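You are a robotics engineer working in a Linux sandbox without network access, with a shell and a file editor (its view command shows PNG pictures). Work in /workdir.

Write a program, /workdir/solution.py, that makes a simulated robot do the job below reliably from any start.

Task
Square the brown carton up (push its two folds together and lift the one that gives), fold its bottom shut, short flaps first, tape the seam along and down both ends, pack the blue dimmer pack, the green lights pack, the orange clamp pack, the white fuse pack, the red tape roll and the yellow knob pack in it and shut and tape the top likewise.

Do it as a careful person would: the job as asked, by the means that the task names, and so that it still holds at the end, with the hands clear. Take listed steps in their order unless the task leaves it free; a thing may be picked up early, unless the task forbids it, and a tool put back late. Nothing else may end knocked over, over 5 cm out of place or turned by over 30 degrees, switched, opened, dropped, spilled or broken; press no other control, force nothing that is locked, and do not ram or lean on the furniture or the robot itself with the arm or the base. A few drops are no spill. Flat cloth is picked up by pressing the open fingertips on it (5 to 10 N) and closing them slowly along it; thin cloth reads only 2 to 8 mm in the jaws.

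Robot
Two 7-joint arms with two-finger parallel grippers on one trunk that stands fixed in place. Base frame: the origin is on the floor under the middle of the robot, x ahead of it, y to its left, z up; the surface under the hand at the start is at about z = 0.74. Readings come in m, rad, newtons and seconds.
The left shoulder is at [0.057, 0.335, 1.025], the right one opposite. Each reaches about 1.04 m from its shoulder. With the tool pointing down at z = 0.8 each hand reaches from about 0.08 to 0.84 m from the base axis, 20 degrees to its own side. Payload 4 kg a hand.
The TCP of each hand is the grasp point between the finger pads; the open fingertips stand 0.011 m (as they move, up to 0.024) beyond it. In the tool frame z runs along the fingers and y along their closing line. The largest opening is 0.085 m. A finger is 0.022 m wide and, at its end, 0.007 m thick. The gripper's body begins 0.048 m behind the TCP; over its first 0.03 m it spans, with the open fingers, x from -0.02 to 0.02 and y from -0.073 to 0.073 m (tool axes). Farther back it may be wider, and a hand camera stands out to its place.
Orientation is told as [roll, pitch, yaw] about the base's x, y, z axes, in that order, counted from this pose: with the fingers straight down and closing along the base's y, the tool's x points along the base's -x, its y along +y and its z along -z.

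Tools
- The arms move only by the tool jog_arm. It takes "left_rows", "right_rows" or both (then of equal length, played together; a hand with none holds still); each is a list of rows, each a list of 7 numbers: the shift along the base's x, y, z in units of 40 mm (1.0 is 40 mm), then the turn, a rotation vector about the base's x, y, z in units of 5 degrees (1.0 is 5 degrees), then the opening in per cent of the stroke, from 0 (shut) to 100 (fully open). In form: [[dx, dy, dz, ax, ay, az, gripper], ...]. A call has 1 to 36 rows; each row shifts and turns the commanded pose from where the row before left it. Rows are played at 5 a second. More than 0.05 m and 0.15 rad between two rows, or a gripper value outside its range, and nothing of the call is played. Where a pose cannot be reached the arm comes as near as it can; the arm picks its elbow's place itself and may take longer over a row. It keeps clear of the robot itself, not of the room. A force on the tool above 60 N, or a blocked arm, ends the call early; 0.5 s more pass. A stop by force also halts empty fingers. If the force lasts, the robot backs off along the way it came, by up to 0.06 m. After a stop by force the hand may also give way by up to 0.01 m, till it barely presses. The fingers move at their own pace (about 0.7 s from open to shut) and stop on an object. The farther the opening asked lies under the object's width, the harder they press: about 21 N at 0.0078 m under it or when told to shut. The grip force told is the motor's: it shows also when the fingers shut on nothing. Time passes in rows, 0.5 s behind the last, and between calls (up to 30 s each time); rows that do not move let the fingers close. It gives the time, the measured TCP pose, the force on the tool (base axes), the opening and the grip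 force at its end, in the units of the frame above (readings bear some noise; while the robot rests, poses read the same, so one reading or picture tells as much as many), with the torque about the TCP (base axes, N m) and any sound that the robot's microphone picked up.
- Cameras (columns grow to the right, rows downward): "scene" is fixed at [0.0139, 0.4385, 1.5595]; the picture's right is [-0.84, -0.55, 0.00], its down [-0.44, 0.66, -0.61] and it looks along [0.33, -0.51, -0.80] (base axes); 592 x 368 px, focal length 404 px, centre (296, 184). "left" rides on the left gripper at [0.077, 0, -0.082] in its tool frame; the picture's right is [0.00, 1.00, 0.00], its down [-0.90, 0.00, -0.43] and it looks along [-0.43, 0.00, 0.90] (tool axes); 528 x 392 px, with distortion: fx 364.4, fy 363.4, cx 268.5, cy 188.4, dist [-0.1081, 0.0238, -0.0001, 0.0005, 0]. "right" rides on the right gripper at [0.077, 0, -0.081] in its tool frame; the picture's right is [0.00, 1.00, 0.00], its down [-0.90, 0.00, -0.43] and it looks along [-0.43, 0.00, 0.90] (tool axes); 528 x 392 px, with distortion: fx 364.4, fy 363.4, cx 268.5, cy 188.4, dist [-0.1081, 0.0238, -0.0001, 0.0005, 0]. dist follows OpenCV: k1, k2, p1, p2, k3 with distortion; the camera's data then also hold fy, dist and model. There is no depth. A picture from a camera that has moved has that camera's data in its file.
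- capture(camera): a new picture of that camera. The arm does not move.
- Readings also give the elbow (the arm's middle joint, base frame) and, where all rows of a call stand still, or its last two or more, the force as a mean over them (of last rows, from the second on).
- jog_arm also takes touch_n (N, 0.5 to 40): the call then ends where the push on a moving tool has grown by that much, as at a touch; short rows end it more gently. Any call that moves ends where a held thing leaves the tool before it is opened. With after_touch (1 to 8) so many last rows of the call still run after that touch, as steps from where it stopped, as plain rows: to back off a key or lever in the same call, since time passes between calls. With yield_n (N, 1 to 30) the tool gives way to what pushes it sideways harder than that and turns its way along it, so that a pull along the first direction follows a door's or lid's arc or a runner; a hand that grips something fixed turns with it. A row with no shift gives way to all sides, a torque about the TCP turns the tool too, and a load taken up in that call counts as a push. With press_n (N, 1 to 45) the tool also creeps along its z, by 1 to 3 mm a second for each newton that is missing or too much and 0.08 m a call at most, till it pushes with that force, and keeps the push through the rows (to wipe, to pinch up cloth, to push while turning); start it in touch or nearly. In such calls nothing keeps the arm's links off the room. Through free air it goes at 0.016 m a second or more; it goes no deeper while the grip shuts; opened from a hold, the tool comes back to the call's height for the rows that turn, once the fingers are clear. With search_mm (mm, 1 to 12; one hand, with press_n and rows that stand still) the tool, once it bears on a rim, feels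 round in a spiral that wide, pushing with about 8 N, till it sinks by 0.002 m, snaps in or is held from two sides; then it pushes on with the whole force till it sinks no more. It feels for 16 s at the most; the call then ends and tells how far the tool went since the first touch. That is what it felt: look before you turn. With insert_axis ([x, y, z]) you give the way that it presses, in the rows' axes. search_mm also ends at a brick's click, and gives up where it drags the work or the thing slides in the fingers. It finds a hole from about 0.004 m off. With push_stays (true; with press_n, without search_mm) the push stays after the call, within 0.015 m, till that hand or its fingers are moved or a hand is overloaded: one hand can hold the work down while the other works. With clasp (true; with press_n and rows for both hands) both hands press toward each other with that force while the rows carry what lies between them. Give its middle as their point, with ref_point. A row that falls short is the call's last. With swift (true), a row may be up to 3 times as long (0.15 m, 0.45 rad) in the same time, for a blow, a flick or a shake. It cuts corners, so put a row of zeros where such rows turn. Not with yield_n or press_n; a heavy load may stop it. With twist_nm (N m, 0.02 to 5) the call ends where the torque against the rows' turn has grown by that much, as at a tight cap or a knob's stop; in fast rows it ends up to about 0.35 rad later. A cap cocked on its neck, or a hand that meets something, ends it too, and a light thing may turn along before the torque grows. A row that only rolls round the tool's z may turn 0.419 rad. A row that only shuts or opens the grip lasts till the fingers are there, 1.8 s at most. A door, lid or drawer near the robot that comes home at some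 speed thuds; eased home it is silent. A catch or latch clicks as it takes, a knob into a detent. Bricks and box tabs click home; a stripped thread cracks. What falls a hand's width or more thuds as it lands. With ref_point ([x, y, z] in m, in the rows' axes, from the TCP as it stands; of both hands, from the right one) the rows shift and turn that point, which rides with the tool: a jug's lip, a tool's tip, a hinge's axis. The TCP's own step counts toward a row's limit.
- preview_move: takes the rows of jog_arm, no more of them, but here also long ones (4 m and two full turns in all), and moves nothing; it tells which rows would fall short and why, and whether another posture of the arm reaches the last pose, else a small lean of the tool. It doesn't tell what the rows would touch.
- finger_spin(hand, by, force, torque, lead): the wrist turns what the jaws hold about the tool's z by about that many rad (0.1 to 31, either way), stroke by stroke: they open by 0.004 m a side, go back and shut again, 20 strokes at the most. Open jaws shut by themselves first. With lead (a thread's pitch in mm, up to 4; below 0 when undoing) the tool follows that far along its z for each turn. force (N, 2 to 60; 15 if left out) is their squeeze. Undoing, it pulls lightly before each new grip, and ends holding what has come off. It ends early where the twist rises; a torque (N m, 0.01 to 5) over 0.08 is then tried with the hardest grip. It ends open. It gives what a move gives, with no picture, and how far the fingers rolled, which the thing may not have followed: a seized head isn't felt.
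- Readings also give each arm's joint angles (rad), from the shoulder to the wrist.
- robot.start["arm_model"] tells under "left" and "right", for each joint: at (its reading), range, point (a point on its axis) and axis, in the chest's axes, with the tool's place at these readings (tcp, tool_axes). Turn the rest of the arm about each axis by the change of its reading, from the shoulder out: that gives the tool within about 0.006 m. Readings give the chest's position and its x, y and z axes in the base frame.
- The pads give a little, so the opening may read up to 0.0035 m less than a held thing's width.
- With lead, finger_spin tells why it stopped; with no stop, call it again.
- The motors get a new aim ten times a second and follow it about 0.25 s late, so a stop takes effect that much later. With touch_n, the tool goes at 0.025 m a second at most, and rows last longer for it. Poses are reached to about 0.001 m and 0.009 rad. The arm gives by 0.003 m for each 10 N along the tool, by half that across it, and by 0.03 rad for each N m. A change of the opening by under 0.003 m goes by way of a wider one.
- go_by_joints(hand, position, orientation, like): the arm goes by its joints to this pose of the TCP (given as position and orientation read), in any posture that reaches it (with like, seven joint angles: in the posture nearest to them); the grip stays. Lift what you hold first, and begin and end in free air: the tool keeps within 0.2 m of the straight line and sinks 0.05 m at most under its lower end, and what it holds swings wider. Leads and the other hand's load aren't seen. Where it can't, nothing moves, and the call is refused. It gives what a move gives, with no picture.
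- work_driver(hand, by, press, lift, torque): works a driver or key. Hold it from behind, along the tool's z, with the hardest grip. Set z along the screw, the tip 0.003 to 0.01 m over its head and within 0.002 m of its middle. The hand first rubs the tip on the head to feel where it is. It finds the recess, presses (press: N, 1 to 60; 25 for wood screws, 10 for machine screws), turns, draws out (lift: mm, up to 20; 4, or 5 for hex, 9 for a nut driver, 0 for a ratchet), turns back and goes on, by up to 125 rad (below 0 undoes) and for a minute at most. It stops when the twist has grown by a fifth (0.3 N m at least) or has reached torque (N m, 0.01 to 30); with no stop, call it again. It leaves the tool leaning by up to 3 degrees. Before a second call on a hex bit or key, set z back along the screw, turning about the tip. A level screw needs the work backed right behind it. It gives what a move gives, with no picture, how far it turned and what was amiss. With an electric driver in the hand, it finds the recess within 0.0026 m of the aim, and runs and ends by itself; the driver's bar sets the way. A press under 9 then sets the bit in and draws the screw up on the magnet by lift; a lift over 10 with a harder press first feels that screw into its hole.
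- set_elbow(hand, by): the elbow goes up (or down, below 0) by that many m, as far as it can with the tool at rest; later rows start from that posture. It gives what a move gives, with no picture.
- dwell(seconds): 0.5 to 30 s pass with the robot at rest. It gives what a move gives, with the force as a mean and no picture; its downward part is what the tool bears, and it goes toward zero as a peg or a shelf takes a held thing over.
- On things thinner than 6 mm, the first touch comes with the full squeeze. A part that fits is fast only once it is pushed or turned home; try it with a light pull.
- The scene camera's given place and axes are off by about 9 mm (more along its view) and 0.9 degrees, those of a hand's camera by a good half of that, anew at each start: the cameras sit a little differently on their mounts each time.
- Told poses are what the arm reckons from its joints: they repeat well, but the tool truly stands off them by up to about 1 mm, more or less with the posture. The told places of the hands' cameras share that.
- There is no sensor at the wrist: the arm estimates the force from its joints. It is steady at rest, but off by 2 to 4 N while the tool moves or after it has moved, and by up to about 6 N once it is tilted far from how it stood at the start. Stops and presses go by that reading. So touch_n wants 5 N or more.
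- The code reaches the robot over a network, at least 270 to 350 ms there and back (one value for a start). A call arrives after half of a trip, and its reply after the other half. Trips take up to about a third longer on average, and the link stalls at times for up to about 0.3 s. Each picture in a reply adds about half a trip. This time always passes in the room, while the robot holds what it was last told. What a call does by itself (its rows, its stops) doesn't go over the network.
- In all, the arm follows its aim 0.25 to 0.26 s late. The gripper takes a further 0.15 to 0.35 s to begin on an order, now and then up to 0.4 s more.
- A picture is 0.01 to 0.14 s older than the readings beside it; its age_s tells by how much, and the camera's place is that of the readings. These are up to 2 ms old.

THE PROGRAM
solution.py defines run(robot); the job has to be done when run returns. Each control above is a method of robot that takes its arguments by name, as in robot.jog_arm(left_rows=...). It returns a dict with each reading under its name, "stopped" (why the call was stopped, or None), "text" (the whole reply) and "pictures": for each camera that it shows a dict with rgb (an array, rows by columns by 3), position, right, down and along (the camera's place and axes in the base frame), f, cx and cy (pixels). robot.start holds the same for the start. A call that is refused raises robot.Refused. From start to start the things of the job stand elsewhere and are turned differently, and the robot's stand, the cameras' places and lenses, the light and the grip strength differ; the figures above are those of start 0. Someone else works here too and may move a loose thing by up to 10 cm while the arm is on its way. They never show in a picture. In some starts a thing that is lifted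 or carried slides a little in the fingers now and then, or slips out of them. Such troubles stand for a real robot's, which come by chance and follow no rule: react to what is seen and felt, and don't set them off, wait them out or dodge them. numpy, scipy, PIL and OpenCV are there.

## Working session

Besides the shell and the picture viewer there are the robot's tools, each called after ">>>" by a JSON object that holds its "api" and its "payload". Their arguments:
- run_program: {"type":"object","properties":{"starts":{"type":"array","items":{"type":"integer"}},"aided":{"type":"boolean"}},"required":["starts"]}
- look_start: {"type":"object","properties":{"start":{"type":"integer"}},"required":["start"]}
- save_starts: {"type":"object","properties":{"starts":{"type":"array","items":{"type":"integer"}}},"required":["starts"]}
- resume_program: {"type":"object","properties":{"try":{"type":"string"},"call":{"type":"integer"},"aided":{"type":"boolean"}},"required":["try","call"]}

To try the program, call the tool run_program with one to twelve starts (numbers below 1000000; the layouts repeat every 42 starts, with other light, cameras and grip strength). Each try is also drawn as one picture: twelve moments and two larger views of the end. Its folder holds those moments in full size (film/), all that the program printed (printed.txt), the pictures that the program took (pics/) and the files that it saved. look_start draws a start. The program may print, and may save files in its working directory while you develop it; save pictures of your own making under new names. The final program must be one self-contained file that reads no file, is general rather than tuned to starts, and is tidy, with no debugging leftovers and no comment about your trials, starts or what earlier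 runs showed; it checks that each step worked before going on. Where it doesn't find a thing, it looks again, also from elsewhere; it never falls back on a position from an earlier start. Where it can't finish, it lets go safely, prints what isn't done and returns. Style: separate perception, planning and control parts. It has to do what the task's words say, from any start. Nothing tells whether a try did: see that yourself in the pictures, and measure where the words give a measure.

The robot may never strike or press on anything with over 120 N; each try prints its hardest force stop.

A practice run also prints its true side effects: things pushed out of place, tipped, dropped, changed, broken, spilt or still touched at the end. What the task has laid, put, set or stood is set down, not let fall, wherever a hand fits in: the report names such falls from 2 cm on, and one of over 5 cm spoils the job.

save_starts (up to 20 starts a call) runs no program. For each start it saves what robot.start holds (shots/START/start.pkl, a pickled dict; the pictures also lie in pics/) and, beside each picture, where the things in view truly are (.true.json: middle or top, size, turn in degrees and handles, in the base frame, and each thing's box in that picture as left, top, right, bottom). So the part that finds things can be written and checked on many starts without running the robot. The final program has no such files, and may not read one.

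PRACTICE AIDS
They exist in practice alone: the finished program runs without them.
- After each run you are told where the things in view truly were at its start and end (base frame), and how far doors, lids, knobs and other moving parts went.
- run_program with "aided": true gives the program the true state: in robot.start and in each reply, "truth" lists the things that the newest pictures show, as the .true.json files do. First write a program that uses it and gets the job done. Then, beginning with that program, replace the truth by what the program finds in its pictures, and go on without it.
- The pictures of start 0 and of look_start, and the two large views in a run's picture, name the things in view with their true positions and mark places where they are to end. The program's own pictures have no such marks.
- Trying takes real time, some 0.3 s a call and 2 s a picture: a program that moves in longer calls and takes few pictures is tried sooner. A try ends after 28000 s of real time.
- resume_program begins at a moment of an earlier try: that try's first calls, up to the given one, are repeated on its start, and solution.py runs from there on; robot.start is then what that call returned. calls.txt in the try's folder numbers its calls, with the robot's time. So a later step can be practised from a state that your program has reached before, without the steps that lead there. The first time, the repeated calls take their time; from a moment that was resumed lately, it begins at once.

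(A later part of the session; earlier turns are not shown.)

>>> {"api": "resume_program", "payload": {"try": "061_start85", "call": 230, "aided": true}}

```text
start 85: the program ran to its end; ended at 729 s after 26 calls; force stops 0; side effects: none; picture: runs/063_start85/film.png
truly, at the start (base frame, m): brown carton middle [0.42, -0.225, 0.742], turned -90.0 degrees; blue dimmer pack middle [0.449, -0.003, 0.771], turned -176.0 degrees; brown carton inside top [0.375, -0.225, 0.813], turned -90.0 degrees; green lights pack middle [0.343, -0.007, 0.771], turned -180.0 degrees; orange clamp pack middle [0.445, 0.097, 0.766], turned 179.0 degrees; white fuse pack middle [0.339, 0.093, 0.762], turned -174.0 degrees; red tape roll middle [0.441, 0.195, 0.76], turned -178.0 degrees; yellow knob pack middle [0.335, 0.191, 0.765], turned 178.0 degrees; carton leaflet middle [0.71, -0.295, 0.873], turned -90.0 degrees; brown carton back top flap middle [0.506, -0.365, 0.751], turned to 0.0 degrees (shut 90.0, open 0.0); brown carton front top flap middle [0.506, -0.225, 0.742], turned to 0.0 degrees (shut 90.0, open 0.0); brown carton left top flap middle [0.503, -0.195, 0.748], turned to 0.0 degrees (shut 90.0, open 0.0); brown carton back wall middle [0.42, -0.365, 0.751], turned to 178.0 degrees (shut 90.0, open 0.0); brown carton left wall middle [0.42, -0.195, 0.748], turned to 2.0 degrees (shut 90.0, open 0.0); goods board middle [0.393, 0.095, 0.745], turned -178.0 degrees; brown carton back bottom flap middle [0.334, -0.365, 0.751], turned to 0.0 degrees (shut 90.0, open 0.0)
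truly, at the end (base frame, m): brown carton middle [0.367, -0.112, 0.792], turned 38.0 degrees; blue dimmer pack middle [0.378, -0.198, 0.767], turned -141.0 degrees; green lights pack middle [0.449, -0.142, 0.767], turned 39.0 degrees; orange clamp pack middle [0.367, -0.208, 0.802], turned -141.0 degrees; white fuse pack middle [0.414, -0.169, 0.798], turned 39.0 degrees; red tape roll middle [0.415, -0.169, 0.819], turned -123.0 degrees; yellow knob pack middle [0.462, -0.133, 0.801], turned 128.0 degrees; brown carton front top flap middle [0.364, -0.109, 0.878], turned to -7.3 degrees (shut 90.0, open 0.0); brown carton back top flap middle [0.46, -0.228, 0.878], turned to -7.8 degrees (shut 90.0, open 0.0); brown carton left top flap middle [0.356, -0.212, 0.857], turned to 60.4 degrees (shut 90.0, open 0.0); brown carton right top flap middle [0.468, -0.124, 0.858], turned to 58.6 degrees (shut 90.0, open 0.0); brown carton left wall middle [0.332, -0.232, 0.792], turned to 89.6 degrees (shut 90.0, open 0.0); brown carton back wall middle [0.457, -0.224, 0.792], turned to 90.4 degrees (shut 90.0, open 0.0); brown carton right wall middle [0.491, -0.105, 0.792], turned to 89.6 degrees (shut 90.0, open 0.0); blue tape gun middle [0.454, -0.626, 0.769], turned 0.0 degrees; brown carton front bottom flap middle [0.389, -0.14, 0.742], turned to 90.2 degrees (shut 90.0, open 0.0)
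truly, parts that move: brown carton back top flap turns from 90 (shut) to 0 (open) degrees: 0 at the start, -20.9 to 2 on the way, -7.8 at the end; brown carton front top flap turns from 90 (shut) to 0 (open) degrees: 0 at the start, -20.2 to 1.2 on the way, -7.3 at the end; brown carton left top flap turns from 90 (shut) to 0 (open) degrees: 0 at the start, 0 to 60.4 on the way, 60.4 at the end; brown carton back wall turns from 90 (shut) to 0 (open) degrees: 178 at the start, 45 to 178 on the way, 90.4 at the end; brown carton left wall turns from 90 (shut) to 0 (open) degrees: 2 at the start, 2 to 135 on the way, 89.6 at the end; brown carton back bottom flap turns from 90 (shut) to 0 (open) degrees: 0 at the start, -21.8 to 90.3 on the way, 90 at the end; brown carton front bottom flap turns from 90 (shut) to 0 (open) degrees: 0 at the start, -19.1 to 90.4 on the way, 90.2 at the end; brown carton left bottom flap turns from 90 (shut) to 0 (open) degrees: 0 at the start, 0 to 90.2 on the way, 89.8 at the end
```

```bash
cd /workdir && rm hook.txt last.txt; cat runs/063_start85/out.txt | cut -c1-200
```

```text
/workdir/runs/061_start85/ck_14.pkl 662.4
[230 662s] STEP 14 fold the short top flaps call 230 cpu 1 real 1597
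[234 669s] pinched L F[-1. -2. -1.] e[-0.  0. -0.] w84.8 R F[0. 1. 1.] e[ 0. -0. -0.] w3.6
[239 676s] find OPEN l [ 0.413 -0.17 ] 39 off 3 e0.24 c0.77 s0.94 [ 0  1  4  0 -2] err [ 0.8 -1.7  0.  -0.2] 
[243 691s] spread L F[ 2. -5.  2.] e[ 1. -1.  1.] w0.0 R F[-2.  3.  4.] e[-1.  2.  1.] w0.0
[247 703s] find OPEN l [ 0.406 -0.163] 38 off 11 e0.24 c0.78 s1.00 [-1  0  0  1 28] err [-6.4  6.   0.  -0.2] 
[250 708s] moved OPEN 11 e0.37 c1.04 s0.42 true [-6.4  6.   0.  -0.2]
[252 714s] start L F[ 4.  1. -0.] e[2. 2. 1.] w0.0 R F[-4. -2.  1.] e[-2. -1. -1.] w0.0
[256 729s] find TOP_BEGUN l [ 0.406 -0.162] 38 off 2 e0.29 c0.74 s1.00 [ 0 59  0 60 78] err [-5.6  5.8  0.  -0. ] 
[256 729s] DONE
```

View /workdir/runs/063_start85/film.png

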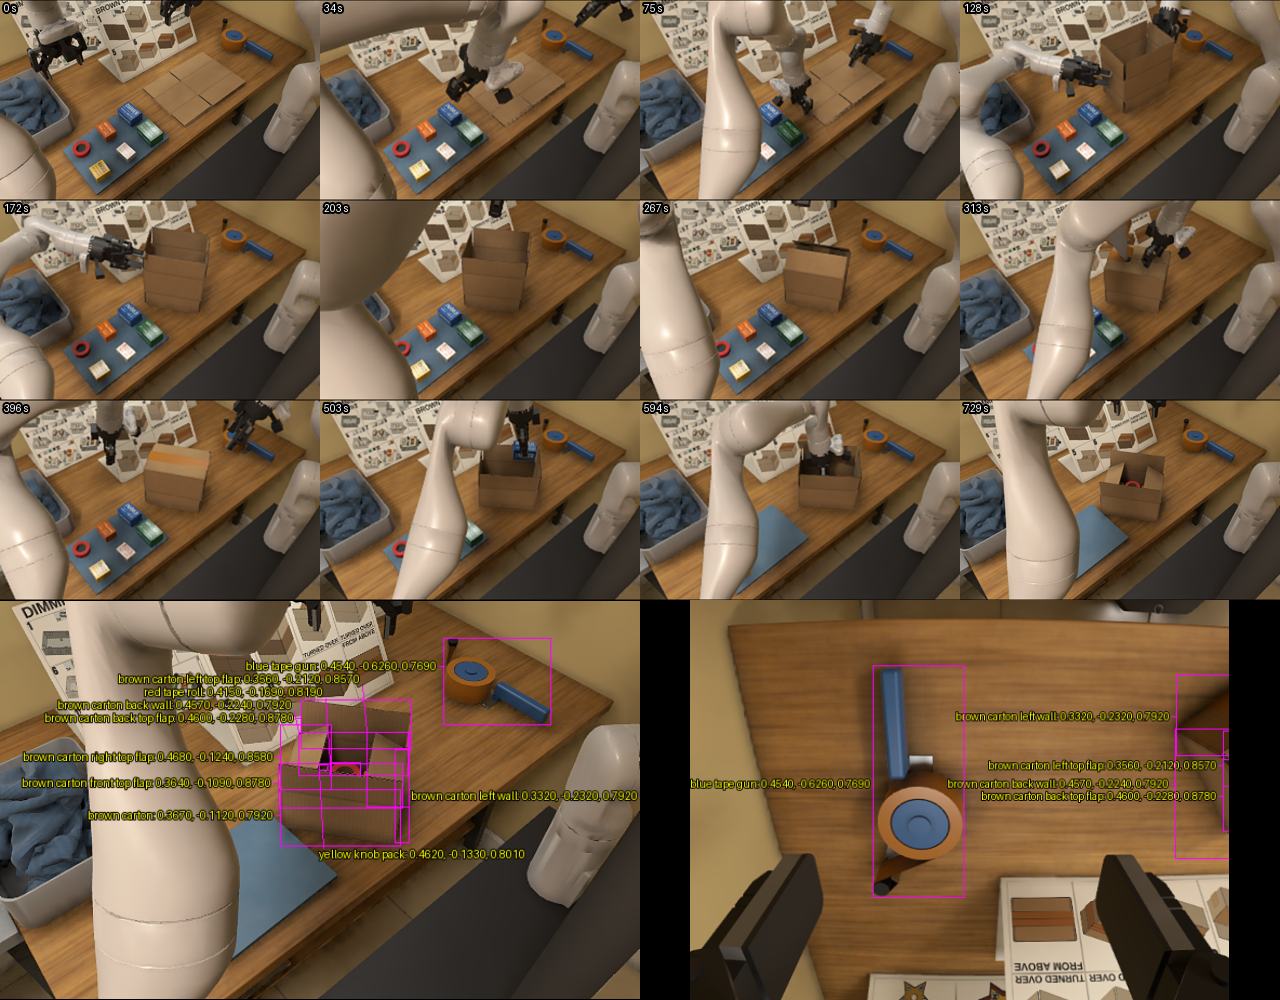

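```bash
cd /workdir && python3 - <<'E'
import re,glob,collections,numpy as np
D=collections.defaultdict(list)
for f in sorted(glob.glob('runs/05[4-9]*/out.txt')+glob.glob('runs/06*/out.txt')):
    for l in open(f):
        m=re.match(r'\[(\d+) \d+s\] find (\S+).*e(\d\.\d\d).*err \[(.*?)\]',l)
        if m:
            e=np.array(m[4].split(),float); D[m[2]].append((np.hypot(*e[:2]),abs(e[3]),f[5:16],m[1],m[3]))
for k,v in D.items():
    a=np.array([x[0] for x in v]); print(k,len(v),'med %.1f p90 %.1f max %.1f'%(np.median(a),np.percentile(a,90),a.max()),'yaw max %.1f'%max(x[1] for x in v),[(round(x[0]),)+x[2:] for x in v if x[0]>6][:8])
E
cat src/e2_models.py
```

```text
LEAFLET 23 med 3.6 p90 5.1 max 8.2 yaw max 0.9 [(8, '055_start69', '20', '0.43')]
FLAT 80 med 1.1 p90 2.3 max 4.8 yaw max 0.8 []
GUN 83 med 1.4 p90 2.9 max 4.6 yaw max 0.9 []
GOODS_BOARD 34 med 1.0 p90 1.9 max 2.8 yaw max 0.7 []
blue 37 med 1.0 p90 37.7 max 52.7 yaw max 4.7 [(30, '054_start64', '22', '0.33'), (49, '054_start65', '26', '0.26'), (53, '054_start65', '30', '0.30'), (49, '054_start65', '67', '0.26'), (53, '054_start65', '71', '0.30')]
green 44 med 1.0 p90 5.5 max 6.6 yaw max 0.9 [(6, '057_start58', '246', '0.38'), (7, '057_start58', '263', '0.36'), (7, '057_start58', '288', '0.36'), (6, '057_start58', '296', '0.37')]
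orange 29 med 0.8 p90 1.4 max 2.5 yaw max 1.3 []
white 29 med 0.8 p90 1.2 max 1.5 yaw max 2.2 []
red 29 med 1.0 p90 1.7 max 2.1 yaw max 0.0 []
yellow 32 med 0.9 p90 1.4 max 1.7 yaw max 1.3 []
LYING 63 med 6.3 p90 59.7 max 256.7 yaw max 3.9 [(7, '054_start54', '40', '0.44'), (7, '054_start54', '42', '0.39'), (7, '054_start58', '41', '0.40'), (7, '054_start58', '43', '0.39'), (10, '054_start59', '40', '0.38'), (6, '054_start59', '42', '0.32'), (11, '054_start60', '40', '0.40'), (9, '054_start60', '42', '0.33')]
TUBE 87 med 1.6 p90 3.2 max 14.5 yaw max 3.8 [(8, '055_start10', '64', '0.28'), (10, '055_start68', '68', '0.21'), (15, '055_start69', '81', '0.19'), (8, '061_start78', '74', '0.26'), (12, '061_start82', '74', '0.22'), (9, '061_start84', '81', '0.24')]
BOTTOM_BEGUN 25 med 3.0 p90 4.9 max 5.6 yaw max 1.9 []
BOTTOM_FOLDED 33 med 0.9 p90 2.9 max 3.4 yaw max 0.5 []
BOTTOM_TAPED 26 med 1.0 p90 22.4 max 60.2 yaw max 5.2 [(40, '061_start78', '153', '0.15'), (60, '061_start82', '165', '0.18'), (59, '061_start83', '144', '0.20')]
OPEN 96 med 2.8 p90 8.9 max 44.2 yaw max 2.5 [(11, '054_start59', '234', '0.23'), (12, '054_start59', '250', '0.22'), (12, '054_start59', '288', '0.20'), (9, '054_start63', '298', '0.22'), (9, '054_start63', '303', '0.23'), (8, '058_start58', '254', '0.22'), (7, '059_start58', '426', '0.23'), (44, '060_start58', '402', '0.20')]
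TOP_BEGUN 17 med 6.7 p90 8.8 max 9.5 yaw max 1.8 [(9, '054_start58', '274', '0.28'), (7, '054_start59', '311', '0.30'), (8, '054_start60', '260', '0.32'), (9, '054_start62', '275', '0.31'), (7, '061_start76', '261', '0.32'), (6, '061_start80', '275', '0.28'), (7, '061_start82', '274', '0.31'), (8, '061_start83', '253', '0.28')]
TOP_FOLDED 23 med 1.0 p90 2.8 max 5.4 yaw max 0.9 []
TOP_TAPED 16 med 1.0 p90 1.8 max 2.2 yaw max 0.4 []


# ---------------------------------------------------------------- perception: models
# A model is a thing's look in its own frame: solid blocks, which show edges and hide each other, and level rings.

Block = namedtuple('Block', 'pose half colour ends')                # ends: how plain the edges of its -z and +z ends are
Ring = namedtuple('Ring', 'centre inner outer colour')
Marks = namedtuple('Marks', 'points directions weights paints')     # what one camera should see of a model
Fit = namedtuple('Fit', 'pose shape edges colour seen')             # shares of edges and colour found, and of the thing in view

SLIT = 0.0025                       # each flap is narrower than its wall by twice this
BLOCK_EDGES = [(k, np.roll((0, a, b), k)) for k in range(3) for a in (-1, 1) for b in (-1, 1)]
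SLACKS = np.array([0, 2, 4, 7, 11])


def block(low, high, colour=None, pose=np.eye(4), ends=(1, 1)):
    low, high = vec(*low), vec(*high)
    return Block(pose @ frame((low + high) / 2), np.abs(high - low) / 2, colour, ends)


def panel(pose, width, hinge, lower, upper):
    """A wall, which reaches along y and z from its pose, and its two flaps, folded toward -x by these angles."""
    creases = [0.15 + 0.45 * abs(sin(angle)) for angle in (lower, upper)]
    return [block((-CARD / 2, -width, -hinge), (CARD / 2, width, hinge), 'brown', pose, creases)] + [
        block((-CARD / 2, SLIT - width, 0), (CARD / 2, width - SLIT, end * (FLAP + CARD / 2)), 'brown',
              pose @ frame((0, 0, end * hinge), ry(-end * angle)), (crease, 1)[::end])
        for end, angle, crease in zip((-1, 1), (lower, upper), creases)]


def flat_model():
    """The upper layer: a short wall and a long one, with their flaps."""
    return (panel(frame((0, (LENGTH - WIDTH) / 2, 0.0085), ry(-90)), WIDTH / 2, RIM - CARD, 0, 0)
            + panel(frame((0, -WIDTH, 0.011), ry(-90)), LENGTH / 2, RIM, 0, 0))


def carton_model(shut, shear, *angles):
    """The upper flaps are folded in by the angles given, in the order of their sides: +x, +y, -x, -y."""
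    parts, half = [], vec(LENGTH + CARD, WIDTH + CARD) / 2
    skew = np.array([(1, sin(shear)), (0, cos(shear))])
    for i, angle in enumerate(angles):
        short = i % 2 == 0
        pose = frame((*(skew @ (half * (cos(90 * i), sin(90 * i)))), 0), rz(90 * i - shear * short))
        parts += panel(pose, *((WIDTH / 2, RIM - CARD) if short else (LENGTH / 2, RIM)), 90 * shut, angle)
    return parts


def gun_model():
    """What shows from above of the gun on its side: roll, hub, handle and roller."""
    roll = vec(-0.105, 0.0605, 0.023)
    return [Ring(roll, 0.0385, 0.055, None), Ring(roll, 0, 0.0375, 'slate'), Ring(EZ * 0.027, 0, ROLLER, None),
            block((-0.297, 0.023, -0.009), (-0.167, 0.044, 0.01), 'slate')]


def good_model(good):
    if 'roll' in good.name:
        return [Ring(EZ * good.high[2], 0.015, good.high[0], good.colour)]
    return [block(good.low, good.high, good.colour)]


def model_of(thing, shape=()):
    if isinstance(thing, Carton):
        tape = block((-END, -TAPE / 2, TOP - 0.001), (END, TAPE / 2, TOP + 0.0015), 'orange', ends=(0, 0.5))
        return carton_model(thing.shut, *shape) + [tape] * (thing.long == 90)
    if isinstance(thing, Good):
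        return good_model(thing)
    if thing is FLAT:
        return flat_model()
    if thing is LEAFLET:
        return [block((0, thing.low[1], 0), (0.003, thing.high[1], thing.high[2] / cos(LEAN)), 'white', frame(R=ry(LEAN)))]
    return gun_model() if thing is GUN else [block(thing.low, thing.high, 'slate')]


def usual_shape(thing):
    """Shear and flap angles of a carton that is as it should be."""
    return vec(0, *(thing.short, thing.long) * 2) if isinstance(thing, Carton) else vec()


def spread(half, spacing):
    n = max(1, round(2 * half / spacing))
    return half * ((2 * np.arange(n) + 1) / n - 1)


def block_marks(part, eye, spacing):
    """Edges of a block that face the eye, as rows (point, direction, weight), and points of the faces that do."""
    eye = apply(inverse(part.pose), eye)
    facing = np.sign(eye) * (np.abs(eye) > part.half)
    edges, faces = [np.zeros((0, 7))], [np.zeros((0, 3))]
    for k, corner in BLOCK_EDGES:
        shown = (corner * facing > 0).sum()
        if shown and part.half[k] > 0.006:
            along = spread(part.half[k], spacing)[:, None] * np.eye(3)[k]
            plain = (1.0, 0.6)[shown - 1] * (part.ends[0], 1, part.ends[1])[corner[2] + 1]
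            rest = np.tile([*part.pose[:3, k], plain * 2 * part.half[k] / len(along)], (len(along), 1))
            edges.append(np.hstack([apply(part.pose, corner * part.half + along), rest]))
    for k in np.flatnonzero(facing):
        if np.delete(part.half, k).min() > 0.006 and abs(eye[k]) - part.half[k] > 0.2 * norm(eye):
            grid = [[facing[k] * part.half[k]] if j == k else spread(part.half[j], 2 * spacing) for j in range(3)]
            faces.append(apply(part.pose, list(itertools.product(*grid))))
    return np.vstack(edges), np.vstack(faces)


def ring_marks(ring, eye, spacing):
    def circle(radius):
        a = spread(np.pi * radius, spacing) / radius
        out = np.column_stack([np.cos(a), np.sin(a), 0 * a])
        return np.column_stack([ring.centre + radius * out, np.cross(EZ, out), np.full(len(a), spacing)])

    return np.vstack([circle(radius) for radius in (ring.inner, ring.outer) if radius]), circle((ring.inner + ring.outer) / 2)[:, :3]


def unhidden(points, eye, blocks):
    """Which points no block hides from the eye."""
    if not blocks:
        return np.ones(len(points), bool)
    into = inverse(np.array([part.pose for part in blocks]))
    half = np.array([part.half - 0.0005 for part in blocks])[:, None]
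    start, end = (p @ into[:, :3, :3].transpose(0, 2, 1) + into[:, None, :3, 3] for p in (points, eye[None]))
    low, high = ((bound - start) / (end - start + 1e-12) for bound in (-half, half))
    enter, leave = np.minimum(low, high).max(2), np.maximum(low, high).min(2)
    return ~((enter < leave) & (leave > 0) & (enter < 1)).any(0)


def marks_of(model, pose, view, spacing):
    eye = apply(inverse(pose), place(view.pose))
    blocks = [part for part in model if isinstance(part, Block)]
    parts = [(block_marks if isinstance(part, Block) else ring_marks)(part, eye, spacing) for part in model]
    edges = np.vstack([edges for edges, _ in parts])
    edges = edges[unhidden(edges[:, :3], eye, blocks)]
    sight = edges[:, :3] - eye
    weights = edges[:, 6] * norm(np.cross(edges[:, 3:6], sight), axis=1) / norm(sight, axis=1)
    paints = {colour: np.vstack([faces for part, (_, faces) in zip(model, parts) if part.colour == colour])
              for colour in {part.colour for part in model} - {None}}
    return Marks(edges[:, :3], edges[:, 3:6], weights, {c: p[unhidden(p, eye, blocks)] for c, p in paints.items()})


# ---------------------------------------------------------------- perception: fitting

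def evidence(view, marks, poses, slack):
    """For each pose: length of the edges found, within `slack` m; length of those in view; share of the colour found."""
    cameras = np.float32(view.K @ (inverse(view.pose) @ poses)[:, :3])

    def project(points):
        u, v, depth = np.moveaxis(cameras[:, :, :3] @ np.float32(points.T) + cameras[:, :, 3:], 1, 0)
        depth = np.maximum(depth, 0.005)
        return u / depth, v / depth, depth

    u, v, depth = project(marks.points)
    du, dv, dd = np.moveaxis(cameras[:, :, :3] @ np.float32(marks.directions.T), 1, 0)
    bearing = np.rint(np.arctan2(dv - v * dd, du - u * dd) * (BEARINGS / np.pi)).astype(np.int32) % BEARINGS
    index = view.index(u, v)
    pixels = slack * view.K[0, 0] / np.median(depth[len(poses) // 2])
    found = view.edges(int(SLACKS[np.abs(SLACKS - pixels).argmin()])).ravel()[bearing * view.clear.size + index] @ marks.weights / 100
    painted = [view.colour(colour).ravel()[view.index(*project(points)[:2])] for colour, points in marks.paints.items()]
    painted = np.hstack([np.zeros((len(poses), 0)), *painted])
    return found, view.clear.ravel()[index] @ marks.weights, painted.sum(1) / max(painted.shape[1], 1)


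class Fitter:
    """Finds the pose, and for a carton the shape, at which a thing's model agrees best with some views."""

    def __init__(self, thing, views):
        self.thing, self.views = thing, views
        self.spacing = np.clip(thing.size.max() / 25, 0.004, 0.012)
        self.colour_weight = 0.6 if isinstance(thing, Good) else 0.25

    def marks(self, pose, shape, spacing=None):
        model = model_of(self.thing, shape)
        return [marks_of(model, pose, view, spacing or self.spacing) for view in self.views]

    def measure(self, marks, poses, slack):
        """Edge length found and in view, colour found, and edge length in all."""
        chunks = np.array_split(poses, len(poses) // 2000 + 1)
        parts = np.array([np.hstack([evidence(view, m, chunk, slack) for chunk in chunks]) for view, m in zip(self.views, marks)])
        return *parts.sum(0), sum(m.weights.sum() for m in marks)

    def scores(self, marks, poses, slack):
        found, _, colour, length = self.measure(marks, poses, slack)
        return found / length + self.colour_weight * colour / len(self.views)

    def around(self, pose, xs, ys, yaws):
        """Poses on the same level: shifted, and turned about the thing's middle."""
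        x, y, yaw = (a.ravel() for a in np.meshgrid(xs, ys, yaws))
        poses, middle = np.tile(pose, (len(x), 1, 1)), apply(pose, self.thing.middle)
        turns = Rotation.from_rotvec(np.radians(yaw)[:, None] * EZ).as_matrix()
        poses[:, :3, :3] = turns @ pose[:3, :3]
        poses[:, :3, 3] = turns @ (place(pose) - middle) + middle + np.column_stack([x, y, 0 * x])
        return poses

    def turn_for(self, step):
        """The turn that moves the thing's ends by `step`."""
        return np.degrees(step / (0.45 * self.thing.size.max()))

    def settle(self, pose, shape, steps):
        """Climb to the best pose close by."""
        marks, grid = self.marks(pose, shape), np.arange(-2, 3)
        for step in steps:
            poses = self.around(pose, grid * step, grid * step, grid * self.turn_for(step))
            scores = self.scores(marks, poses, 0.5 * step)
            pose = poses[scores.argmax()]
        return scores.max(), pose

    def tumble(self, pose):
        """The same for a thing that may lie at any height and tilt."""
        steps = np.random.default_rng(0).normal(0, 1, (1000, 6)) * np.linspace(0, 1, 1000)[:, None] ** 0.5
        for step in np.geomspace(0.008, 0.0006, 14):
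            poses = np.tile(pose, (len(steps), 1, 1))
            poses[:, :3, :3] = Rotation.from_rotvec(steps[:, 3:] * np.radians(self.turn_for(step))).as_matrix() @ pose[:3, :3]
            poses[:, :3, 3] += steps[:, :3] * step
            sunk = np.maximum(0, TABLE_Z - (poses[:, 2, :3] @ self.thing.corners.T).min(1) - poses[:, 2, 3] - 0.003)
            pose = poses[(self.scores(self.marks(pose, ()), poses, 0.4 * step) - 20 * sunk).argmax()]
            steps = np.roll(steps, 1, 1)
        return pose

    def candidates(self, near, shape, reach, turn, count=10):
        """The likeliest of the poses within `reach` (along x and y) and `turn` of a pose, each from a place of its own."""
        step = np.clip(self.thing.size.max() / 28, 0.005, 0.01)
        xs, ys, yaws = (np.linspace(-r, r, int(2 * r / s) // 2 * 2 + 3) for r, s in zip((*reach, turn), (step, step, self.turn_for(step))))
        marks = self.marks(near, shape, 2.2 * self.spacing)
        poses = self.around(near, xs, ys, yaws)
        scores, best = self.scores(marks, poses, 0.7 * step), []
        ends = poses[:, :2] @ np.column_stack([self.thing.corners[[0, -1]], (1, 1)]).T
        while len(best) < count and scores.max() > -1:
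            best.append(scores.argmax())
            scores[np.abs(ends - ends[best[-1]]).max((1, 2)) < 2.2 * step] = -1
        return poses[best]

    def reshape(self, pose, shape, wide):
        """Try other values for the shear and for each flap's angle; what is usual is a little favoured."""
        usual = usual_shape(self.thing)
        for i in range(1 if self.thing.long == 90 else len(shape)):
            values = np.arange(-24, 109, 4) if wide and i else shape[i] + np.arange(-3, 4) * (1.6 if wide else 1.2 if i else 0.5)
            trials = [np.r_[shape[:i], value, shape[i + 1:]] for value in values]
            worths = []
            for trial in trials:
                found, seen, _, _ = self.measure(self.marks(pose, trial), pose[None], 0.002 if wide else 0)
                worths.append((found[0] - 0.12 * seen[0]) / len(self.views) - 0.012 * np.log1p(((trial[i] - usual[i]) / 6) ** 2))
            shape = trials[np.argmax(worths)]
        return shape

    def result(self, pose, shape):
        marks = self.marks(pose, shape)
        found, seen, colour = np.hstack([evidence(view, m, pose[None], 0) for view, m in zip(self.views, marks)])
        shares = seen / [max(m.weights.sum(), 1e-3) for m in marks]
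        return Fit(pose, shape, found.sum() / max(seen.sum(), 1e-3), colour.sum() / max(shares.sum(), 1e-3), shares.max())

    def worth(self, fit):
        return (fit.edges + self.colour_weight * fit.colour) * fit.seen

    def best_pose(self, near, shape, reach, turn, favour=0.01):
        """The best pose far and wide; it has to beat the best one close by with `favour` to spare."""
        scores, poses = zip(*(self.settle(pose, shape, (0.004, 0.002)) for pose in (near, *self.candidates(near, shape, reach, turn))))
        return poses[np.argmax(np.r_[scores[0] + favour, scores[1:]])]

    def finish(self, pose, shape, reshaping=True):
        for wide in (True, False, False) if len(shape) and reshaping else ():
            shape = self.reshape(pose, shape, wide)
            _, pose = self.settle(pose, shape, (0.0012,))
        return self.result(self.settle(pose, shape, (0.001, 0.0004))[1], shape)
```

```bash
cd /workdir && cat src/e1_pictures.py src/e3_seeing.py
```

```text
# ---------------------------------------------------------------- perception: pictures

BEARINGS = 16                       # directions in which edges are told apart
MARGIN = 24                         # px by which a picture grows when its distortion is taken out
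TINTS = {'left': (0.264, 0.232), 'right': (0.266, 0.272)}      # middling chroma, beside white, of each side of the room
HUES = {                            # middle and spread of the hue; strengths at which it begins to count, and counts fully
    'red': (2, 11, 0.12, 0.24), 'orange': (22, 6.5, 0.12, 0.24), 'wood': (42, 6, 0.3, 0.5), 'brown': (42, 9, 0.12, 0.24),
    'yellow': (58, 7, 0.12, 0.24), 'green': (170, 20, 0.12, 0.24), 'slate': (206, 10, 0.12, 0.24), 'blue': (210, 5, 0.12, 0.24)}
DRIFT = {'orange': 11.5}            # by how much a hue grows with the colour's strength, which glare takes away
Flaws = namedtuple('Flaws', 'mount white', defaults=(np.eye(4), (0, 0)))    # a camera's: how it sits off its told place, its chroma of white


def finger_hulls(opening):
    """Corners (tool frame) of convex parts that cover the fingers and their links."""
    y, z = opening / 2, tip_depth(opening)
    parts = ([(y - 0.001, z + 0.005), (y + 0.01, z + 0.005), (y + 0.018, z - 0.042), (y - 0.001, z - 0.042)],
             [(y - 0.001, z - 0.032), (y + 0.04, z - 0.04), (0.075, -0.058), (0.005, -0.058)])
    return [np.array([(x, side * a, b) for a, b in part for x in (-0.014, 0.014)]) for part in parts for side in (1, -1)]


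@functools.lru_cache(None)
def edge_kernel(bearing):
    """Answers to a short straight edge that runs along this bearing."""
    v, u = np.mgrid[-10:11, -10:11]
    along, across = u * cos(bearing) + v * sin(bearing), v * cos(bearing) - u * sin(bearing)
    kernel = across * np.exp(-(across / 1.1) ** 2 / 2 - (along / 4.5) ** 2 / 2)
    return np.float32(2 * kernel / np.abs(kernel).sum())


class View:
    """One picture without its distortion, the camera's pose, and which pixels the robot leaves clear."""

    def __init__(self, picture, flaws):
        u, _, vt = np.linalg.svd(np.column_stack([picture[axis] for axis in ('right', 'down', 'along')]))
        self.told = frame(picture['position'], u @ vt)
        lens = np.array([(picture['f'], 0, picture['cx']), (0, picture.get('fy', picture['f']), picture['cy']), (0, 0, 1.0)])
        self.K = lens + MARGIN * np.outer((1, 1, 0), EZ)
        rows, columns = picture['rgb'].shape[:2]
        u, v = cv2.initUndistortRectifyMap(lens, np.array(picture.get('dist', np.zeros(5)), float), None, self.K,
                                           (columns + 2 * MARGIN, rows + 2 * MARGIN), cv2.CV_32F)
        self.rgb = cv2.remap(np.ascontiguousarray(picture['rgb']), u, v, cv2.INTER_CUBIC, borderMode=cv2.BORDER_REPLICATE)
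        self.clear = np.uint8((u > 2) & (u < columns - 3) & (v > 2) & (v < rows - 3))
        self.allow_for(flaws)

    def allow_for(self, flaws):
        self.pose, self.white, self.maps = self.told @ flaws.mount, flaws.white, {}

    def pixels(self, points):
        """Column, row and depth of points in the base frame."""
        u, v, depth = np.moveaxis(apply(inverse(self.pose), points) @ self.K.T, -1, 0)
        return u / np.maximum(depth, 0.005), v / np.maximum(depth, 0.005), depth

    def hide_hull(self, corners):
        u, v, _ = self.pixels(corners)
        cv2.fillConvexPoly(self.clear, cv2.convexHull(np.int32(np.column_stack([u, v]))), 0)

    def hide_balls(self, balls):
        for u, v, depth, radius in zip(*self.pixels(balls[:, :3]), balls[:, 3]):
            if depth > 2 * radius:
                cv2.circle(self.clear, (int(u), int(v)), int(1.1 * radius * self.K[0, 0] / depth), 0, -1)

    def index(self, u, v):
        """Where these pixels lie in a flattened map; those outside come to lie on its empty border."""
        rows, columns = self.clear.shape
        return np.clip(v + 0.5, 0, rows - 1).astype(np.int32) * columns + np.clip(u + 0.5, 0, columns - 1).astype(np.int32)

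    def at(self, image, points):
        return image.ravel()[self.index(*self.pixels(points)[:2])]

    def halved(self):
        """The same at half the size, for things so near that their edges are soft."""
        view = copy.copy(self)
        view.rgb, view.K, view.maps = cv2.pyrDown(self.rgb), np.diag([0.5, 0.5, 1]) @ self.K, {}
        view.clear = np.ascontiguousarray(self.clear[::2, ::2])
        view.clear[-1], view.clear[:, -1] = 0, 0
        return view

    def edges(self, slack):
        """For each bearing, by how many per cent an edge within `slack` px of a pixel stands out from its surroundings."""
        if 'edges' not in self.maps:
            r, g, b = np.moveaxis(np.log(self.rgb + np.float32(20)), -1, 0)
            image = np.dstack([(r + g + b) / 3, 1.5 * (r - g), 1.2 * (g - b)])
            answers = [norm(cv2.filter2D(image, -1, edge_kernel(180 * i / BEARINGS)), axis=2) for i in range(BEARINGS)]
            level = cv2.GaussianBlur(np.mean(answers, 0), (0, 0), 5)
            self.maps['edges'] = [np.uint8(100 * a * a / (a * a + (0.025 + 1.2 * level) ** 2) + 0.5) for a in answers]
        if slack not in self.maps:
            disc = cv2.getStructuringElement(cv2.MORPH_ELLIPSE, (2 * slack + 1,) * 2)
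            wide = (cv2.GaussianBlur(np.float32(cv2.dilate(a, disc)), (0, 0), 0.6 + slack / 3) for a in self.maps['edges'])
            self.maps[slack] = np.array([np.int8(np.rint((a - cv2.blur(a, (31 + 4 * slack,) * 2)) * self.clear)) for a in wide])
        return self.maps[slack]

    def chroma(self):
        """Each pixel's colour, apart from its brightness: how far toward red, and how far from blue toward green."""
        if 'chroma' not in self.maps:
            r, g, b = np.moveaxis(np.log(cv2.GaussianBlur(self.rgb, (0, 0), 0.8) + np.float32(6)), -1, 0)
            self.maps['chroma'] = np.float32([r - (g + b) / 2, 0.866 * (g - b)])
        return self.maps['chroma']

    def tint(self):
        """Each pixel's hue, and the strength of its colour."""
        x, y = self.chroma() - np.float32(self.white)[:, None, None]
        return atan2(y, x), np.hypot(x, y)

    def colour(self, name):
        """How much each pixel is of the colour named, from 0 to 1."""
        if name not in self.maps:
            hue, strength = self.tint()
            if name == 'white':
                like = np.clip(2 - strength / 0.12, 0, 1) * np.clip(self.rgb.mean(2) / 40 - 1.5, 0, 1)
            else:
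                middle, scatter, dull, full = HUES[name]
                middle = middle + DRIFT.get(name, 0) * strength
                like = np.exp(-(wrap(hue - middle) / scatter) ** 2 / 2) * np.clip((strength - dull) / (full - dull), 0, 1)
            self.maps[name] = np.float32(like * self.clear)
        return self.maps[name]

    def features(self):
        """Rays (camera frame) to marked points of the picture, and their descriptors."""
        if 'features' not in self.maps:
            finder = cv2.SIFT_create(1500, contrastThreshold=0.015, enable_precise_upscale=True)
            points, descriptors = finder.detectAndCompute(cv2.cvtColor(self.rgb, cv2.COLOR_RGB2GRAY), cv2.erode(self.clear, np.ones((9, 9))))
            rays = np.reshape([(*point.pt, 1) for point in points], (-1, 3)) @ inverse(self.K).T
            self.maps['features'] = rays / norm(rays, axis=1, keepdims=True), descriptors
        return self.maps['features']


def white_of(hand, views):
    """The chroma that white has for a hand's camera, by its views of the table."""
    return np.median(np.hstack([view.chroma()[:, (view.clear > 0) & (view.rgb.mean(2) > 60)] for view in views]), 1) - TINTS[hand]


def ray_miss(A, B, a, b):
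    """By what angle (rad) the rays a of a camera at A and b of one at B fail to meet."""
    a, b, base = a @ A[:3, :3].T, b @ B[:3, :3].T, unit(place(B) - place(A))
    across_a, across_b = np.cross(base, a), np.cross(base, b)
    return (across_a * b).sum(1) / np.sqrt((across_a ** 2 + across_b ** 2).sum(1))


def mount_error(views):
    """How a hand's camera sits off its told place: so that rays to the same points meet, from all these views."""
    def mount(x):
        return frame(x[:3] * 0.003, Rotation.from_rotvec(x[3:] * 0.005).as_matrix())

    def misses(x, scatter):
        parts = [(ray_miss(A @ mount(x), B @ mount(x), a, b) / scatter, min(1, 25 / len(a))) for A, B, a, b in pairs]
        return np.concatenate([2 * x] + [np.sign(miss) * np.sqrt(weight * np.log1p(miss ** 2)) for miss, weight in parts])

    pairs = []
    for first, second in itertools.combinations(views, 2):
        (a, marks_a), (b, marks_b) = first.features(), second.features()
        if min(len(a), len(b)) < 8 or norm(place(first.told) - place(second.told)) < 0.04:
            continue
        i, j = np.reshape([(m.queryIdx, m.trainIdx) for m, rival in cv2.BFMatcher().knnMatch(marks_a, marks_b, k=2)
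                           if m.distance < 0.7 * rival.distance], (-1, 2)).astype(int).T
        good = np.abs(ray_miss(first.told, second.told, a[i], b[j])) < 0.05
        if good.sum() >= 8:
            pairs.append((first.told, second.told, a[i[good]], b[j[good]]))
    x = np.zeros(6)
    for scatter in (0.008, 0.003, 0.0012):
        x = optimize.least_squares(misses, x, args=(scatter,)).x
    return mount(x)


# ---------------------------------------------------------------- perception: what the views tell

def wood_border(views, places, along, inward):
    """Among the places, the one where wood begins: on the lines `along`, going `inward`."""
    def wood_and_clear(*steps):
        points = (places + vec(*steps)[:, None])[..., None, None] * inward + along + EZ * TABLE_Z
        return np.array([[view.at(view.colour('wood'), points) for view in views], [view.at(view.clear, points) for view in views]])

    def share(*steps):
        wood, clear = wood_and_clear(*steps).sum((1, 2, 4))
        return wood / np.maximum(clear, 1)

    wood, clear = wood_and_clear(0.008, -0.008)
    contrast = ndimage.uniform_filter1d(((wood[:, 0] - wood[:, 1]) * clear.prod(1)).sum((0, 2)), 7)
    contrast *= share(0.015, 0.03, 0.045) > 1.7 * share(-0.015, -0.04, -0.07, -0.1)
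    return places[contrast.argmax()] if contrast.max() > 15 else None


def table_front(views):
    return wood_border(views, np.arange(0.1, 0.58, 0.002), np.arange(-0.6, 0.4, 0.01)[:, None] * EY, EX)


def table_end(views, front):
    """Where the table meets the wall on the robot's right."""
    return wood_border(views, np.arange(-0.98, -0.62, 0.002), np.arange(front + 0.02, front + 0.5, 0.005)[:, None] * EX, EY)


def likely(thing, fit, colour=0.4):
    """Whether enough of the model's edges and colour was found."""
    return fit.edges > (0.15 if thing.name == 'carton' else 0.25) and fit.colour > colour and fit.seen > 0.25


def locate(thing, views, near, reach, turn):
    """Find a thing within `reach` (along x and y) and `turn` of a pose; a good may stand on its board or on the table."""
    shares = [view.at(view.clear, apply(near, thing.middle + 0.7 * (thing.corners - thing.middle))).mean() for view in views]
    fitter, shape = Fitter(thing, [view for view, share in zip(views, shares) if share >= 0.3 * max(shares)]), usual_shape(thing)
    flat = isinstance(thing, Good) and near[2, 2] > 0.9999
    levels = [stand(*place(near)[:2], yaw_of(near), thing, TABLE_Z + z) for z in (BOARD, 0)] if flat else [near]
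    fit = max((fitter.finish(fitter.best_pose(level, shape, reach, turn), shape) for level in levels), key=fitter.worth)
    return fit if likely(thing, fit) else None


def moved_by(thing, views, pose, shape):
    """How far, by views from close by, a thing seems to be from a pose."""
    fitter = Fitter(thing, [view.halved() for view in views] if thing.name == 'carton' else views)
    fit = fitter.finish(fitter.best_pose(pose, shape, (0.11, 0.11), 15, favour=0.03), shape, reshaping=False)
    return distance_of(thing, fit.pose, pose) if likely(thing, fit) else np.inf


def lies_at(good, view, pose):
    """Whether a good is seen at about this pose, in the carton's shade."""
    fitter = Fitter(good, [view])
    fit = fitter.finish(fitter.best_pose(pose, (), (0.035, 0.035), 30), ())
    return fit.seen > 0.6 and fit.colour > 0.15 and fit.edges + fitter.colour_weight * fit.colour > 0.48


def taped(view, box, path):
    """At which points of a path round the carton the tape is seen: it is redder than the card beside it, or shines."""
    def excess(image):
        values = view.at(image, points)
        return np.median(values[:, 4:], 1) - np.median(values[:, :4], 1)

    points = apply(box, np.asarray(path)[:, None] + vec(-0.05, -0.04, 0.04, 0.05, -0.01, 0, 0.01)[:, None] * EY)
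    redder, brighter = excess(view.chroma()[0]), excess(cv2.blur(np.log(view.rgb[..., 0] + 6.0), (3, 3)))
    return (redder + 1.5 * np.maximum(brighter, 0) > 0.13) & view.at(view.clear, points).all(1)


def seam_taped(view, box):
    """The share of the seam that is under tape."""
    return taped(view, box, [(x, 0, TOP + 0.001) for x in np.linspace(-0.085, 0.085, 18)]).mean()


def leg_length(view, box, end):
    """How far the tape runs down one end."""
    depths = np.arange(0.014, 0.09, 0.002)
    return depths[np.argmin(np.r_[taped(view, box, [(end * END, 0, TOP - z) for z in depths[:-1]]), False])]


def locate_fallen(thing, views, spot, reach):
    """Find a thing whose middle is within `reach` of a spot. The gun has to lie on its usual side, a good may lie anyhow."""
    fitter, turn = Fitter(thing, views), 180 if thing is GUN else 90
    lies = [(np.eye(3), 0)] if thing is GUN else [(np.eye(3), 0), (np.eye(3), BOARD), (rx(90), BOARD / 2), (ry(90), BOARD / 2)]
    starts = [with_point((*spot[:2], TABLE_Z + level + np.abs(R[2]) @ thing.size / 2), R, thing.middle) for R, level in lies]
    settled = reach < 0.05          # it is known which thing lies there, and glare on it is not to mislead
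    if settled:
        fitter.colour_weight = 0.2
    fits = [fitter.finish(fitter.best_pose(start, (), (reach, reach), turn), ()) for start in starts[:2 if 'roll' in thing.name else None]]
    tumbled = [fitter.result(fitter.tumble(fit.pose), ()) for fit in fits if thing is not GUN]
    _, fit = max([(fitter.worth(fit) + 0.06, fit) for fit in fits] + [(fitter.worth(fit), fit) for fit in tumbled], key=lambda pair: pair[0])
    return fit if likely(thing, fit, 0.15 if settled and fit.edges > 0.35 else 0.4) else None


def shows_inside(good, view, box):
    """Whether a patch of a good's colour is seen in the open carton; a warm one has to be stronger than the card's."""
    x, y = np.meshgrid(np.arange(-0.093, 0.094, 0.003), np.arange(-0.063, 0.064, 0.003))
    points = apply(box, np.dstack([x, y, np.full_like(x, FLOOR + 0.04)]))
    like = view.at(view.colour(good.colour), points)
    if good.colour in ('red', 'orange', 'yellow'):
        like = np.sqrt(like) * np.clip((view.at(view.tint()[1], points) - 0.72) / 0.15, 0, 1)
    return ndimage.uniform_filter(like, 5).max() > 0.6
```

```bash
cd /workdir && cat tmp/q7.py; cat dev/pv.py | head -60; cat src/a_geometry.py | sed -n 100,231p
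```

```text
"""regression: replays logged finds and packed checks"""
exec(open('/workdir/dev/pv.py').read())
import multiprocessing as mp
pat=re.compile(sys.argv[1]); G={g.name:g for g in GOODS}
def one(run):
    out=[]
    try: L=load(run); mounts(run)
    except Exception: return out
    for d in L:
        if d['kind'] not in('find','packed','is_at') or not pat.search(d['kind']+' '+d['thing']): continue
        try: vs=views(d)
        except KeyError: continue
        thing=globals().get(d['thing']) or G[d['thing']]; FIT=[]
        global likely
        lk=likely
        def likely(t,f,*a): FIT.append(f); return lk(t,f,*a)
        if d['kind']=='find': ok=locate(thing,vs,d['near'],d['reach'],d['turn']); fit=FIT[0]
        elif d['kind']=='is_at': ok=moved_by(thing,vs,d['near'],d['shape'])<1; fit=FIT[0]
        else:
            f=Fitter(thing,vs); near=d['near']@thing.slot(thing.along); fit=f.finish(f.best_pose(near,(),(0.035,0.035),30),()); ok=lies_at(thing,vs[0],near)
        likely=lk
        try: T=true_pose(thing,fit.pose,d['truth']); err=error(thing,fit.pose,T)
        except Exception: err=np.full(3,np.nan)
        out.append((run,d['n'],d['kind']+(' survey' if len(vs)>2 else ''),d['thing'],d['cams'][-1][0],bool(ok),*fit[2:],err))
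    return out
runs=[r for r in sorted(os.listdir('/workdir/runs')) if r>=(sys.argv[2] if len(sys.argv)>2 else '051')]
with mp.Pool(2) as p: A=sum(p.map(one,runs,1),[])
for key in sorted({a[2:4] for a in A}):
    B=[a for a in A if a[2:4]==key]; v=np.array([a[6:9] for a in B]); e=np.array([norm(a[9][:2]) for a in B])
    print(*key,len(B),'ok',sum(a[5] for a in B),'e',np.percentile(v[:,0],(0,10,50)).round(2),'c',np.percentile(v[:,1],(0,10,50)).round(2),'err',np.nanpercentile(e,(50,90,100)).round(1))
    for a in B:
        if not a[5] or norm(a[9][:2])>12: print('     ',a[0][:3]+a[0][9:],a[1],a[4],a[5],np.round(a[6:9],2),a[9].round())
"""offline perception bench"""
import sys,time,glob,os,pickle
sys.path.insert(0,'/workdir/dev')
from data import *
for _f in sorted(glob.glob('/workdir/src/[a-c]_*.py'))+sorted(glob.glob('/workdir/src/e[0-9]_*.py')): exec(compile(open(_f).read(),_f,'exec'))
np.set_printoptions(precision=3,suppress=True,linewidth=170)
_s=open('/workdir/dev/stub.py').read(); exec(_s[_s.index('def shear_of'):_s.index('class Eyes')])
_st=pickle.load(open('/workdir/shots/19/start.pkl','rb')); PL=Planner(_st,Room())
def tool(read,h): return frame(read[h+'_position'],Rotation.from_euler('xyz',read[h+'_orientation']).as_matrix()@DOWN)
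def mkview(f,cam,read,mount=None):
    v=View(picture(f),Flaws(*mount) if mount else Flaws()); v.file=f; v.cam=cam
    if cam!='scene':
        for c in finger_hulls(read[cam+'_width']): v.hide_hull(apply(tool(read,cam),c))
    for h in HANDS:
        if h!=cam: v.hide_balls(PL.chains[h].balls(np.array(read[h+'_joint angles'])))
    return v
def mounts(run):
    f=f'/workdir/runs/{run}/flaws.pkl'
    if not os.path.exists(f):
        M={}
        for d in load(run):
            if d['kind']=='calibrate' and d['cams'][0] not in M:
                vs=[mkview(*a) for a in zip(d['files'],d['cams'],d['reads'])]; M[d['cams'][0]]=(mount_error(vs),white_of(d['cams'][0],vs))
        pickle.dump(M,open(f,'wb'))
    return pickle.load(open(f,'rb'))
def views(d):
    M=mounts(d['run']); return [mkview(f,c,r,M[c]) for f,c,r in zip(d['files'],d['cams'],d.get('reads') or [d['read']]*9)]
def sheet(ims,cols,scale=1,out='/workdir/tmp/m.png'):
    ims=[cv2.resize(i,None,fx=scale,fy=scale,interpolation=cv2.INTER_AREA) if scale!=1 else i for i in ims]
    H=max(i.shape[0] for i in ims);W=max(i.shape[1] for i in ims)
    ims=[cv2.copyMakeBorder(i,0,H-i.shape[0],0,W-i.shape[1],0) for i in ims]
    while len(ims)%cols: ims.append(np.zeros_like(ims[0]))
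    cv2.imwrite(out,np.vstack([np.hstack(ims[i:i+cols]) for i in range(0,len(ims),cols)])[...,::-1])
def draw(v,thing,pose,shape,colour=(0,255,0),im=None):
    im=v.rgb.copy() if im is None else im; m=marks_of(model_of(thing,shape),pose,v,0.004); u,w,_=v.pixels(apply(pose,m.points))
    for a,b in zip(u,w):
        if abs(a)<2000 and abs(b)<2000: cv2.circle(im,(int(a*16),int(b*16)),8,colour,-1,cv2.LINE_AA,4)
    return im
def label(im,t): cv2.putText(im,t,(4,18),0,0.6,(255,255,0),1,cv2.LINE_AA); return im
def thing_of(d):
    t=globals().get(d['thing']) or [g for g in GOODS if g.name==d['thing']][0]
    if t in (TUBE,OPEN):
        a=[x['now'] for n,x in d['truth'].items() if n.startswith(('brown carton left','brown carton right')) and n.endswith(('bottom' if t is TUBE else 'top')+' flap') and x['at']>=d['n']-12]
        if a and max(a)>45: t=BOTTOM_BEGUN if t is TUBE else TOP_BEGUN
    return t
def error(thing,pose,T):
    per=90 if thing.name.startswith('yellow') else 360 if thing in (FLAT,GUN) else 180
    R=pose[:3,:3]@T[:3,:3].T
    return np.r_[(place(pose)-place(T))[:2]*1000, 0 if 'red' in thing.name else wrap(atan2(R[1,0],R[0,0]),per)]
def shifted(M, step):
    return frame(step) @ M


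def raised(M, by):
    return shifted(M, (0, 0, by))


def with_point(point, R, offset):
    """The pose with axes R whose own point `offset` lies at `point`."""
    return frame(np.asarray(point, float) - R @ np.asarray(offset, float), R)


def axes_from(z, x):
    """Axes with the given z, and x as near to the given one as can be."""
    z = unit(np.asarray(z, float))
    x = unit(x - z * (x @ z))
    return np.column_stack([x, np.cross(z, x), z])


def turn_between(A, B):
    """Rotation vector (rad) from pose A to pose B."""
    return Rotation.from_matrix(B[:3, :3] @ A[:3, :3].T).as_rotvec()


def blend(A, B, share):
    R = Rotation.from_rotvec(turn_between(A, B) * share).as_matrix() @ A[:3, :3]
    return frame(place(A) + (place(B) - place(A)) * share, R)


def pieces(A, B, step, turn):
    """How many pieces of at most `step` m and `turn` rad lead from A to B."""
    return max(1, int(np.ceil(max(norm(place(B) - place(A)) / step, norm(turn_between(A, B)) / turn) - 1e-6)))


def refine(*paths, step=0.04, turn=0.16):
    """Paths of equal length, cut into short pieces together."""
    fine = [[path[0]] for path in paths]
    for i in range(1, len(paths[0])):
        n = max(pieces(path[i - 1], path[i], step, turn) for path in paths)
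        for path, out in zip(paths, fine):
            out += [blend(path[i - 1], path[i], (j + 1) / n) for j in range(n)]
    return fine


def tip_depth(opening):
    """How far the fingertips stand beyond the TCP at this opening."""
    return float(np.interp(opening, (0, 0.02, 0.045, 0.065, STROKE), (0.024, 0.0235, 0.021, 0.017, 0.011)))


# ---------------------------------------------------------------- the things

LENGTH, WIDTH, HEIGHT = 0.2, 0.14, 0.101    # the carton, between its creases
CARD = 0.0035
FLAP = 0.07
RIM = HEIGHT / 2                            # these four count from the carton's middle
TOP = RIM + CARD / 2
END = LENGTH / 2 + CARD
FLOOR = 0.0055 - RIM
HEADROOM = 0.088                            # from its floor up to its shut flaps
TAPE = 0.048                                # width of the tape
ROLLER = 0.012                              # radius of the tape gun's roller
HANDLE = 0.022                              # thickness of its handle
GUN_HALF = 0.029                            # half the gun's thickness
BOARD = 0.011                               # thickness of the board under the goods
LEAN = 30                                   # of the leaflet, which stands behind the carton


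class Thing:
    """A thing, or one state of it, and the block that it fills in its own frame."""

    def __init__(self, name, low, high):
        self.name, self.low, self.high = name, vec(*low), vec(*high)
        self.middle, self.size = (self.low + self.high) / 2, self.high - self.low
        self.corners = np.array(list(itertools.product(*zip(low, high))))


class Carton(Thing):
    """The squared carton: whether its lower end is shut, and how far the flaps of its upper end are folded in."""

    def __init__(self, shut, short, long):
        below, above = 0.002 if shut else FLAP, max(CARD, FLAP * cos(long))
        super().__init__('carton', (-END, -WIDTH / 2 - CARD, -RIM - below), (END, WIDTH / 2 + CARD, RIM + above))
        self.shut, self.short, self.long = shut, short, long


class Good(Thing):
    """A good, and its place in the carton: how far along the seam, and how high over the floor."""

    def __init__(self, name, size, along, base):
        super().__init__(name, -vec(*size) / 2, vec(*size) / 2)
        self.along, self.base, self.colour = along, base, name.split()[0]

    def slot(self, along):
        return frame((along, 0, FLOOR + self.base + self.high[2]))


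FLAT = Thing('carton', (-RIM - FLAP, -LENGTH / 2 - WIDTH, 0), (RIM + FLAP, LENGTH / 2, 0.013))
LYING, TUBE = Carton(False, 0, 0), Carton(False, 0, 0)
BOTTOM_BEGUN, BOTTOM_FOLDED, BOTTOM_TAPED = Carton(False, 90, 0), Carton(False, 90, 48), Carton(False, 90, 90)
OPEN, TOP_BEGUN, TOP_FOLDED, TOP_TAPED = Carton(True, 0, 0), Carton(True, 61, 0), Carton(True, 80, 48), Carton(True, 90, 90)
GUN = Thing('tape gun', (-0.295, -0.012, -GUN_HALF), (0.012, 0.113, GUN_HALF))
GOODS_BOARD = Thing('goods board', (-0.145, -0.1, 0), (0.145, 0.1, BOARD))
LEAFLET = Thing('leaflet', (0, -0.21, 0), (0.193, 0.21, 0.265))
GOODS = (Good('blue dimmer pack', (0.072, 0.05, 0.04), -0.044, 0),
         Good('green lights pack', (0.076, 0.052, 0.04), 0.046, 0),
         Good('orange clamp pack', (0.06, 0.042, 0.03), -0.06, 0.04),
         Good('white fuse pack', (0.054, 0.036, 0.022), 0.003, 0.04),
         Good('red tape roll', (0.054, 0.054, 0.019), 0.003, 0.062),
         Good('yellow knob pack', (0.046, 0.046, 0.028), 0.061, 0.04))
AMONG_GOODS = (GOODS_BOARD.name, *(good.name for good in GOODS))
SQUARED = frame((0, -0.11, WIDTH / 2 + CARD), rz(90) @ rx(-90))     # where the squared carton lies, from the flat one


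def stand(x, y, yaw, thing, level=TABLE_Z):
    """The pose of a thing that stands on the table."""
    return frame((x, y, level - thing.low[2]), rz(yaw))


def offset(A, B, reach=0.12):
    """How far a thing's points, up to `reach` from its middle, lie apart at two poses."""
    return norm(place(A) - place(B)) + reach * norm(turn_between(A, B))


def distance_of(thing, A, B):
    """The same for a thing's ends; a roll's turn does not count."""
    return offset(A, B, 0 if 'roll' in thing.name else thing.size.max() / 2)


def outside(thing, pose, point):
    """How far a point lies outside a thing."""
    return norm(np.maximum(np.abs(apply(inverse(pose), point) - thing.middle) - thing.size / 2, 0))
```

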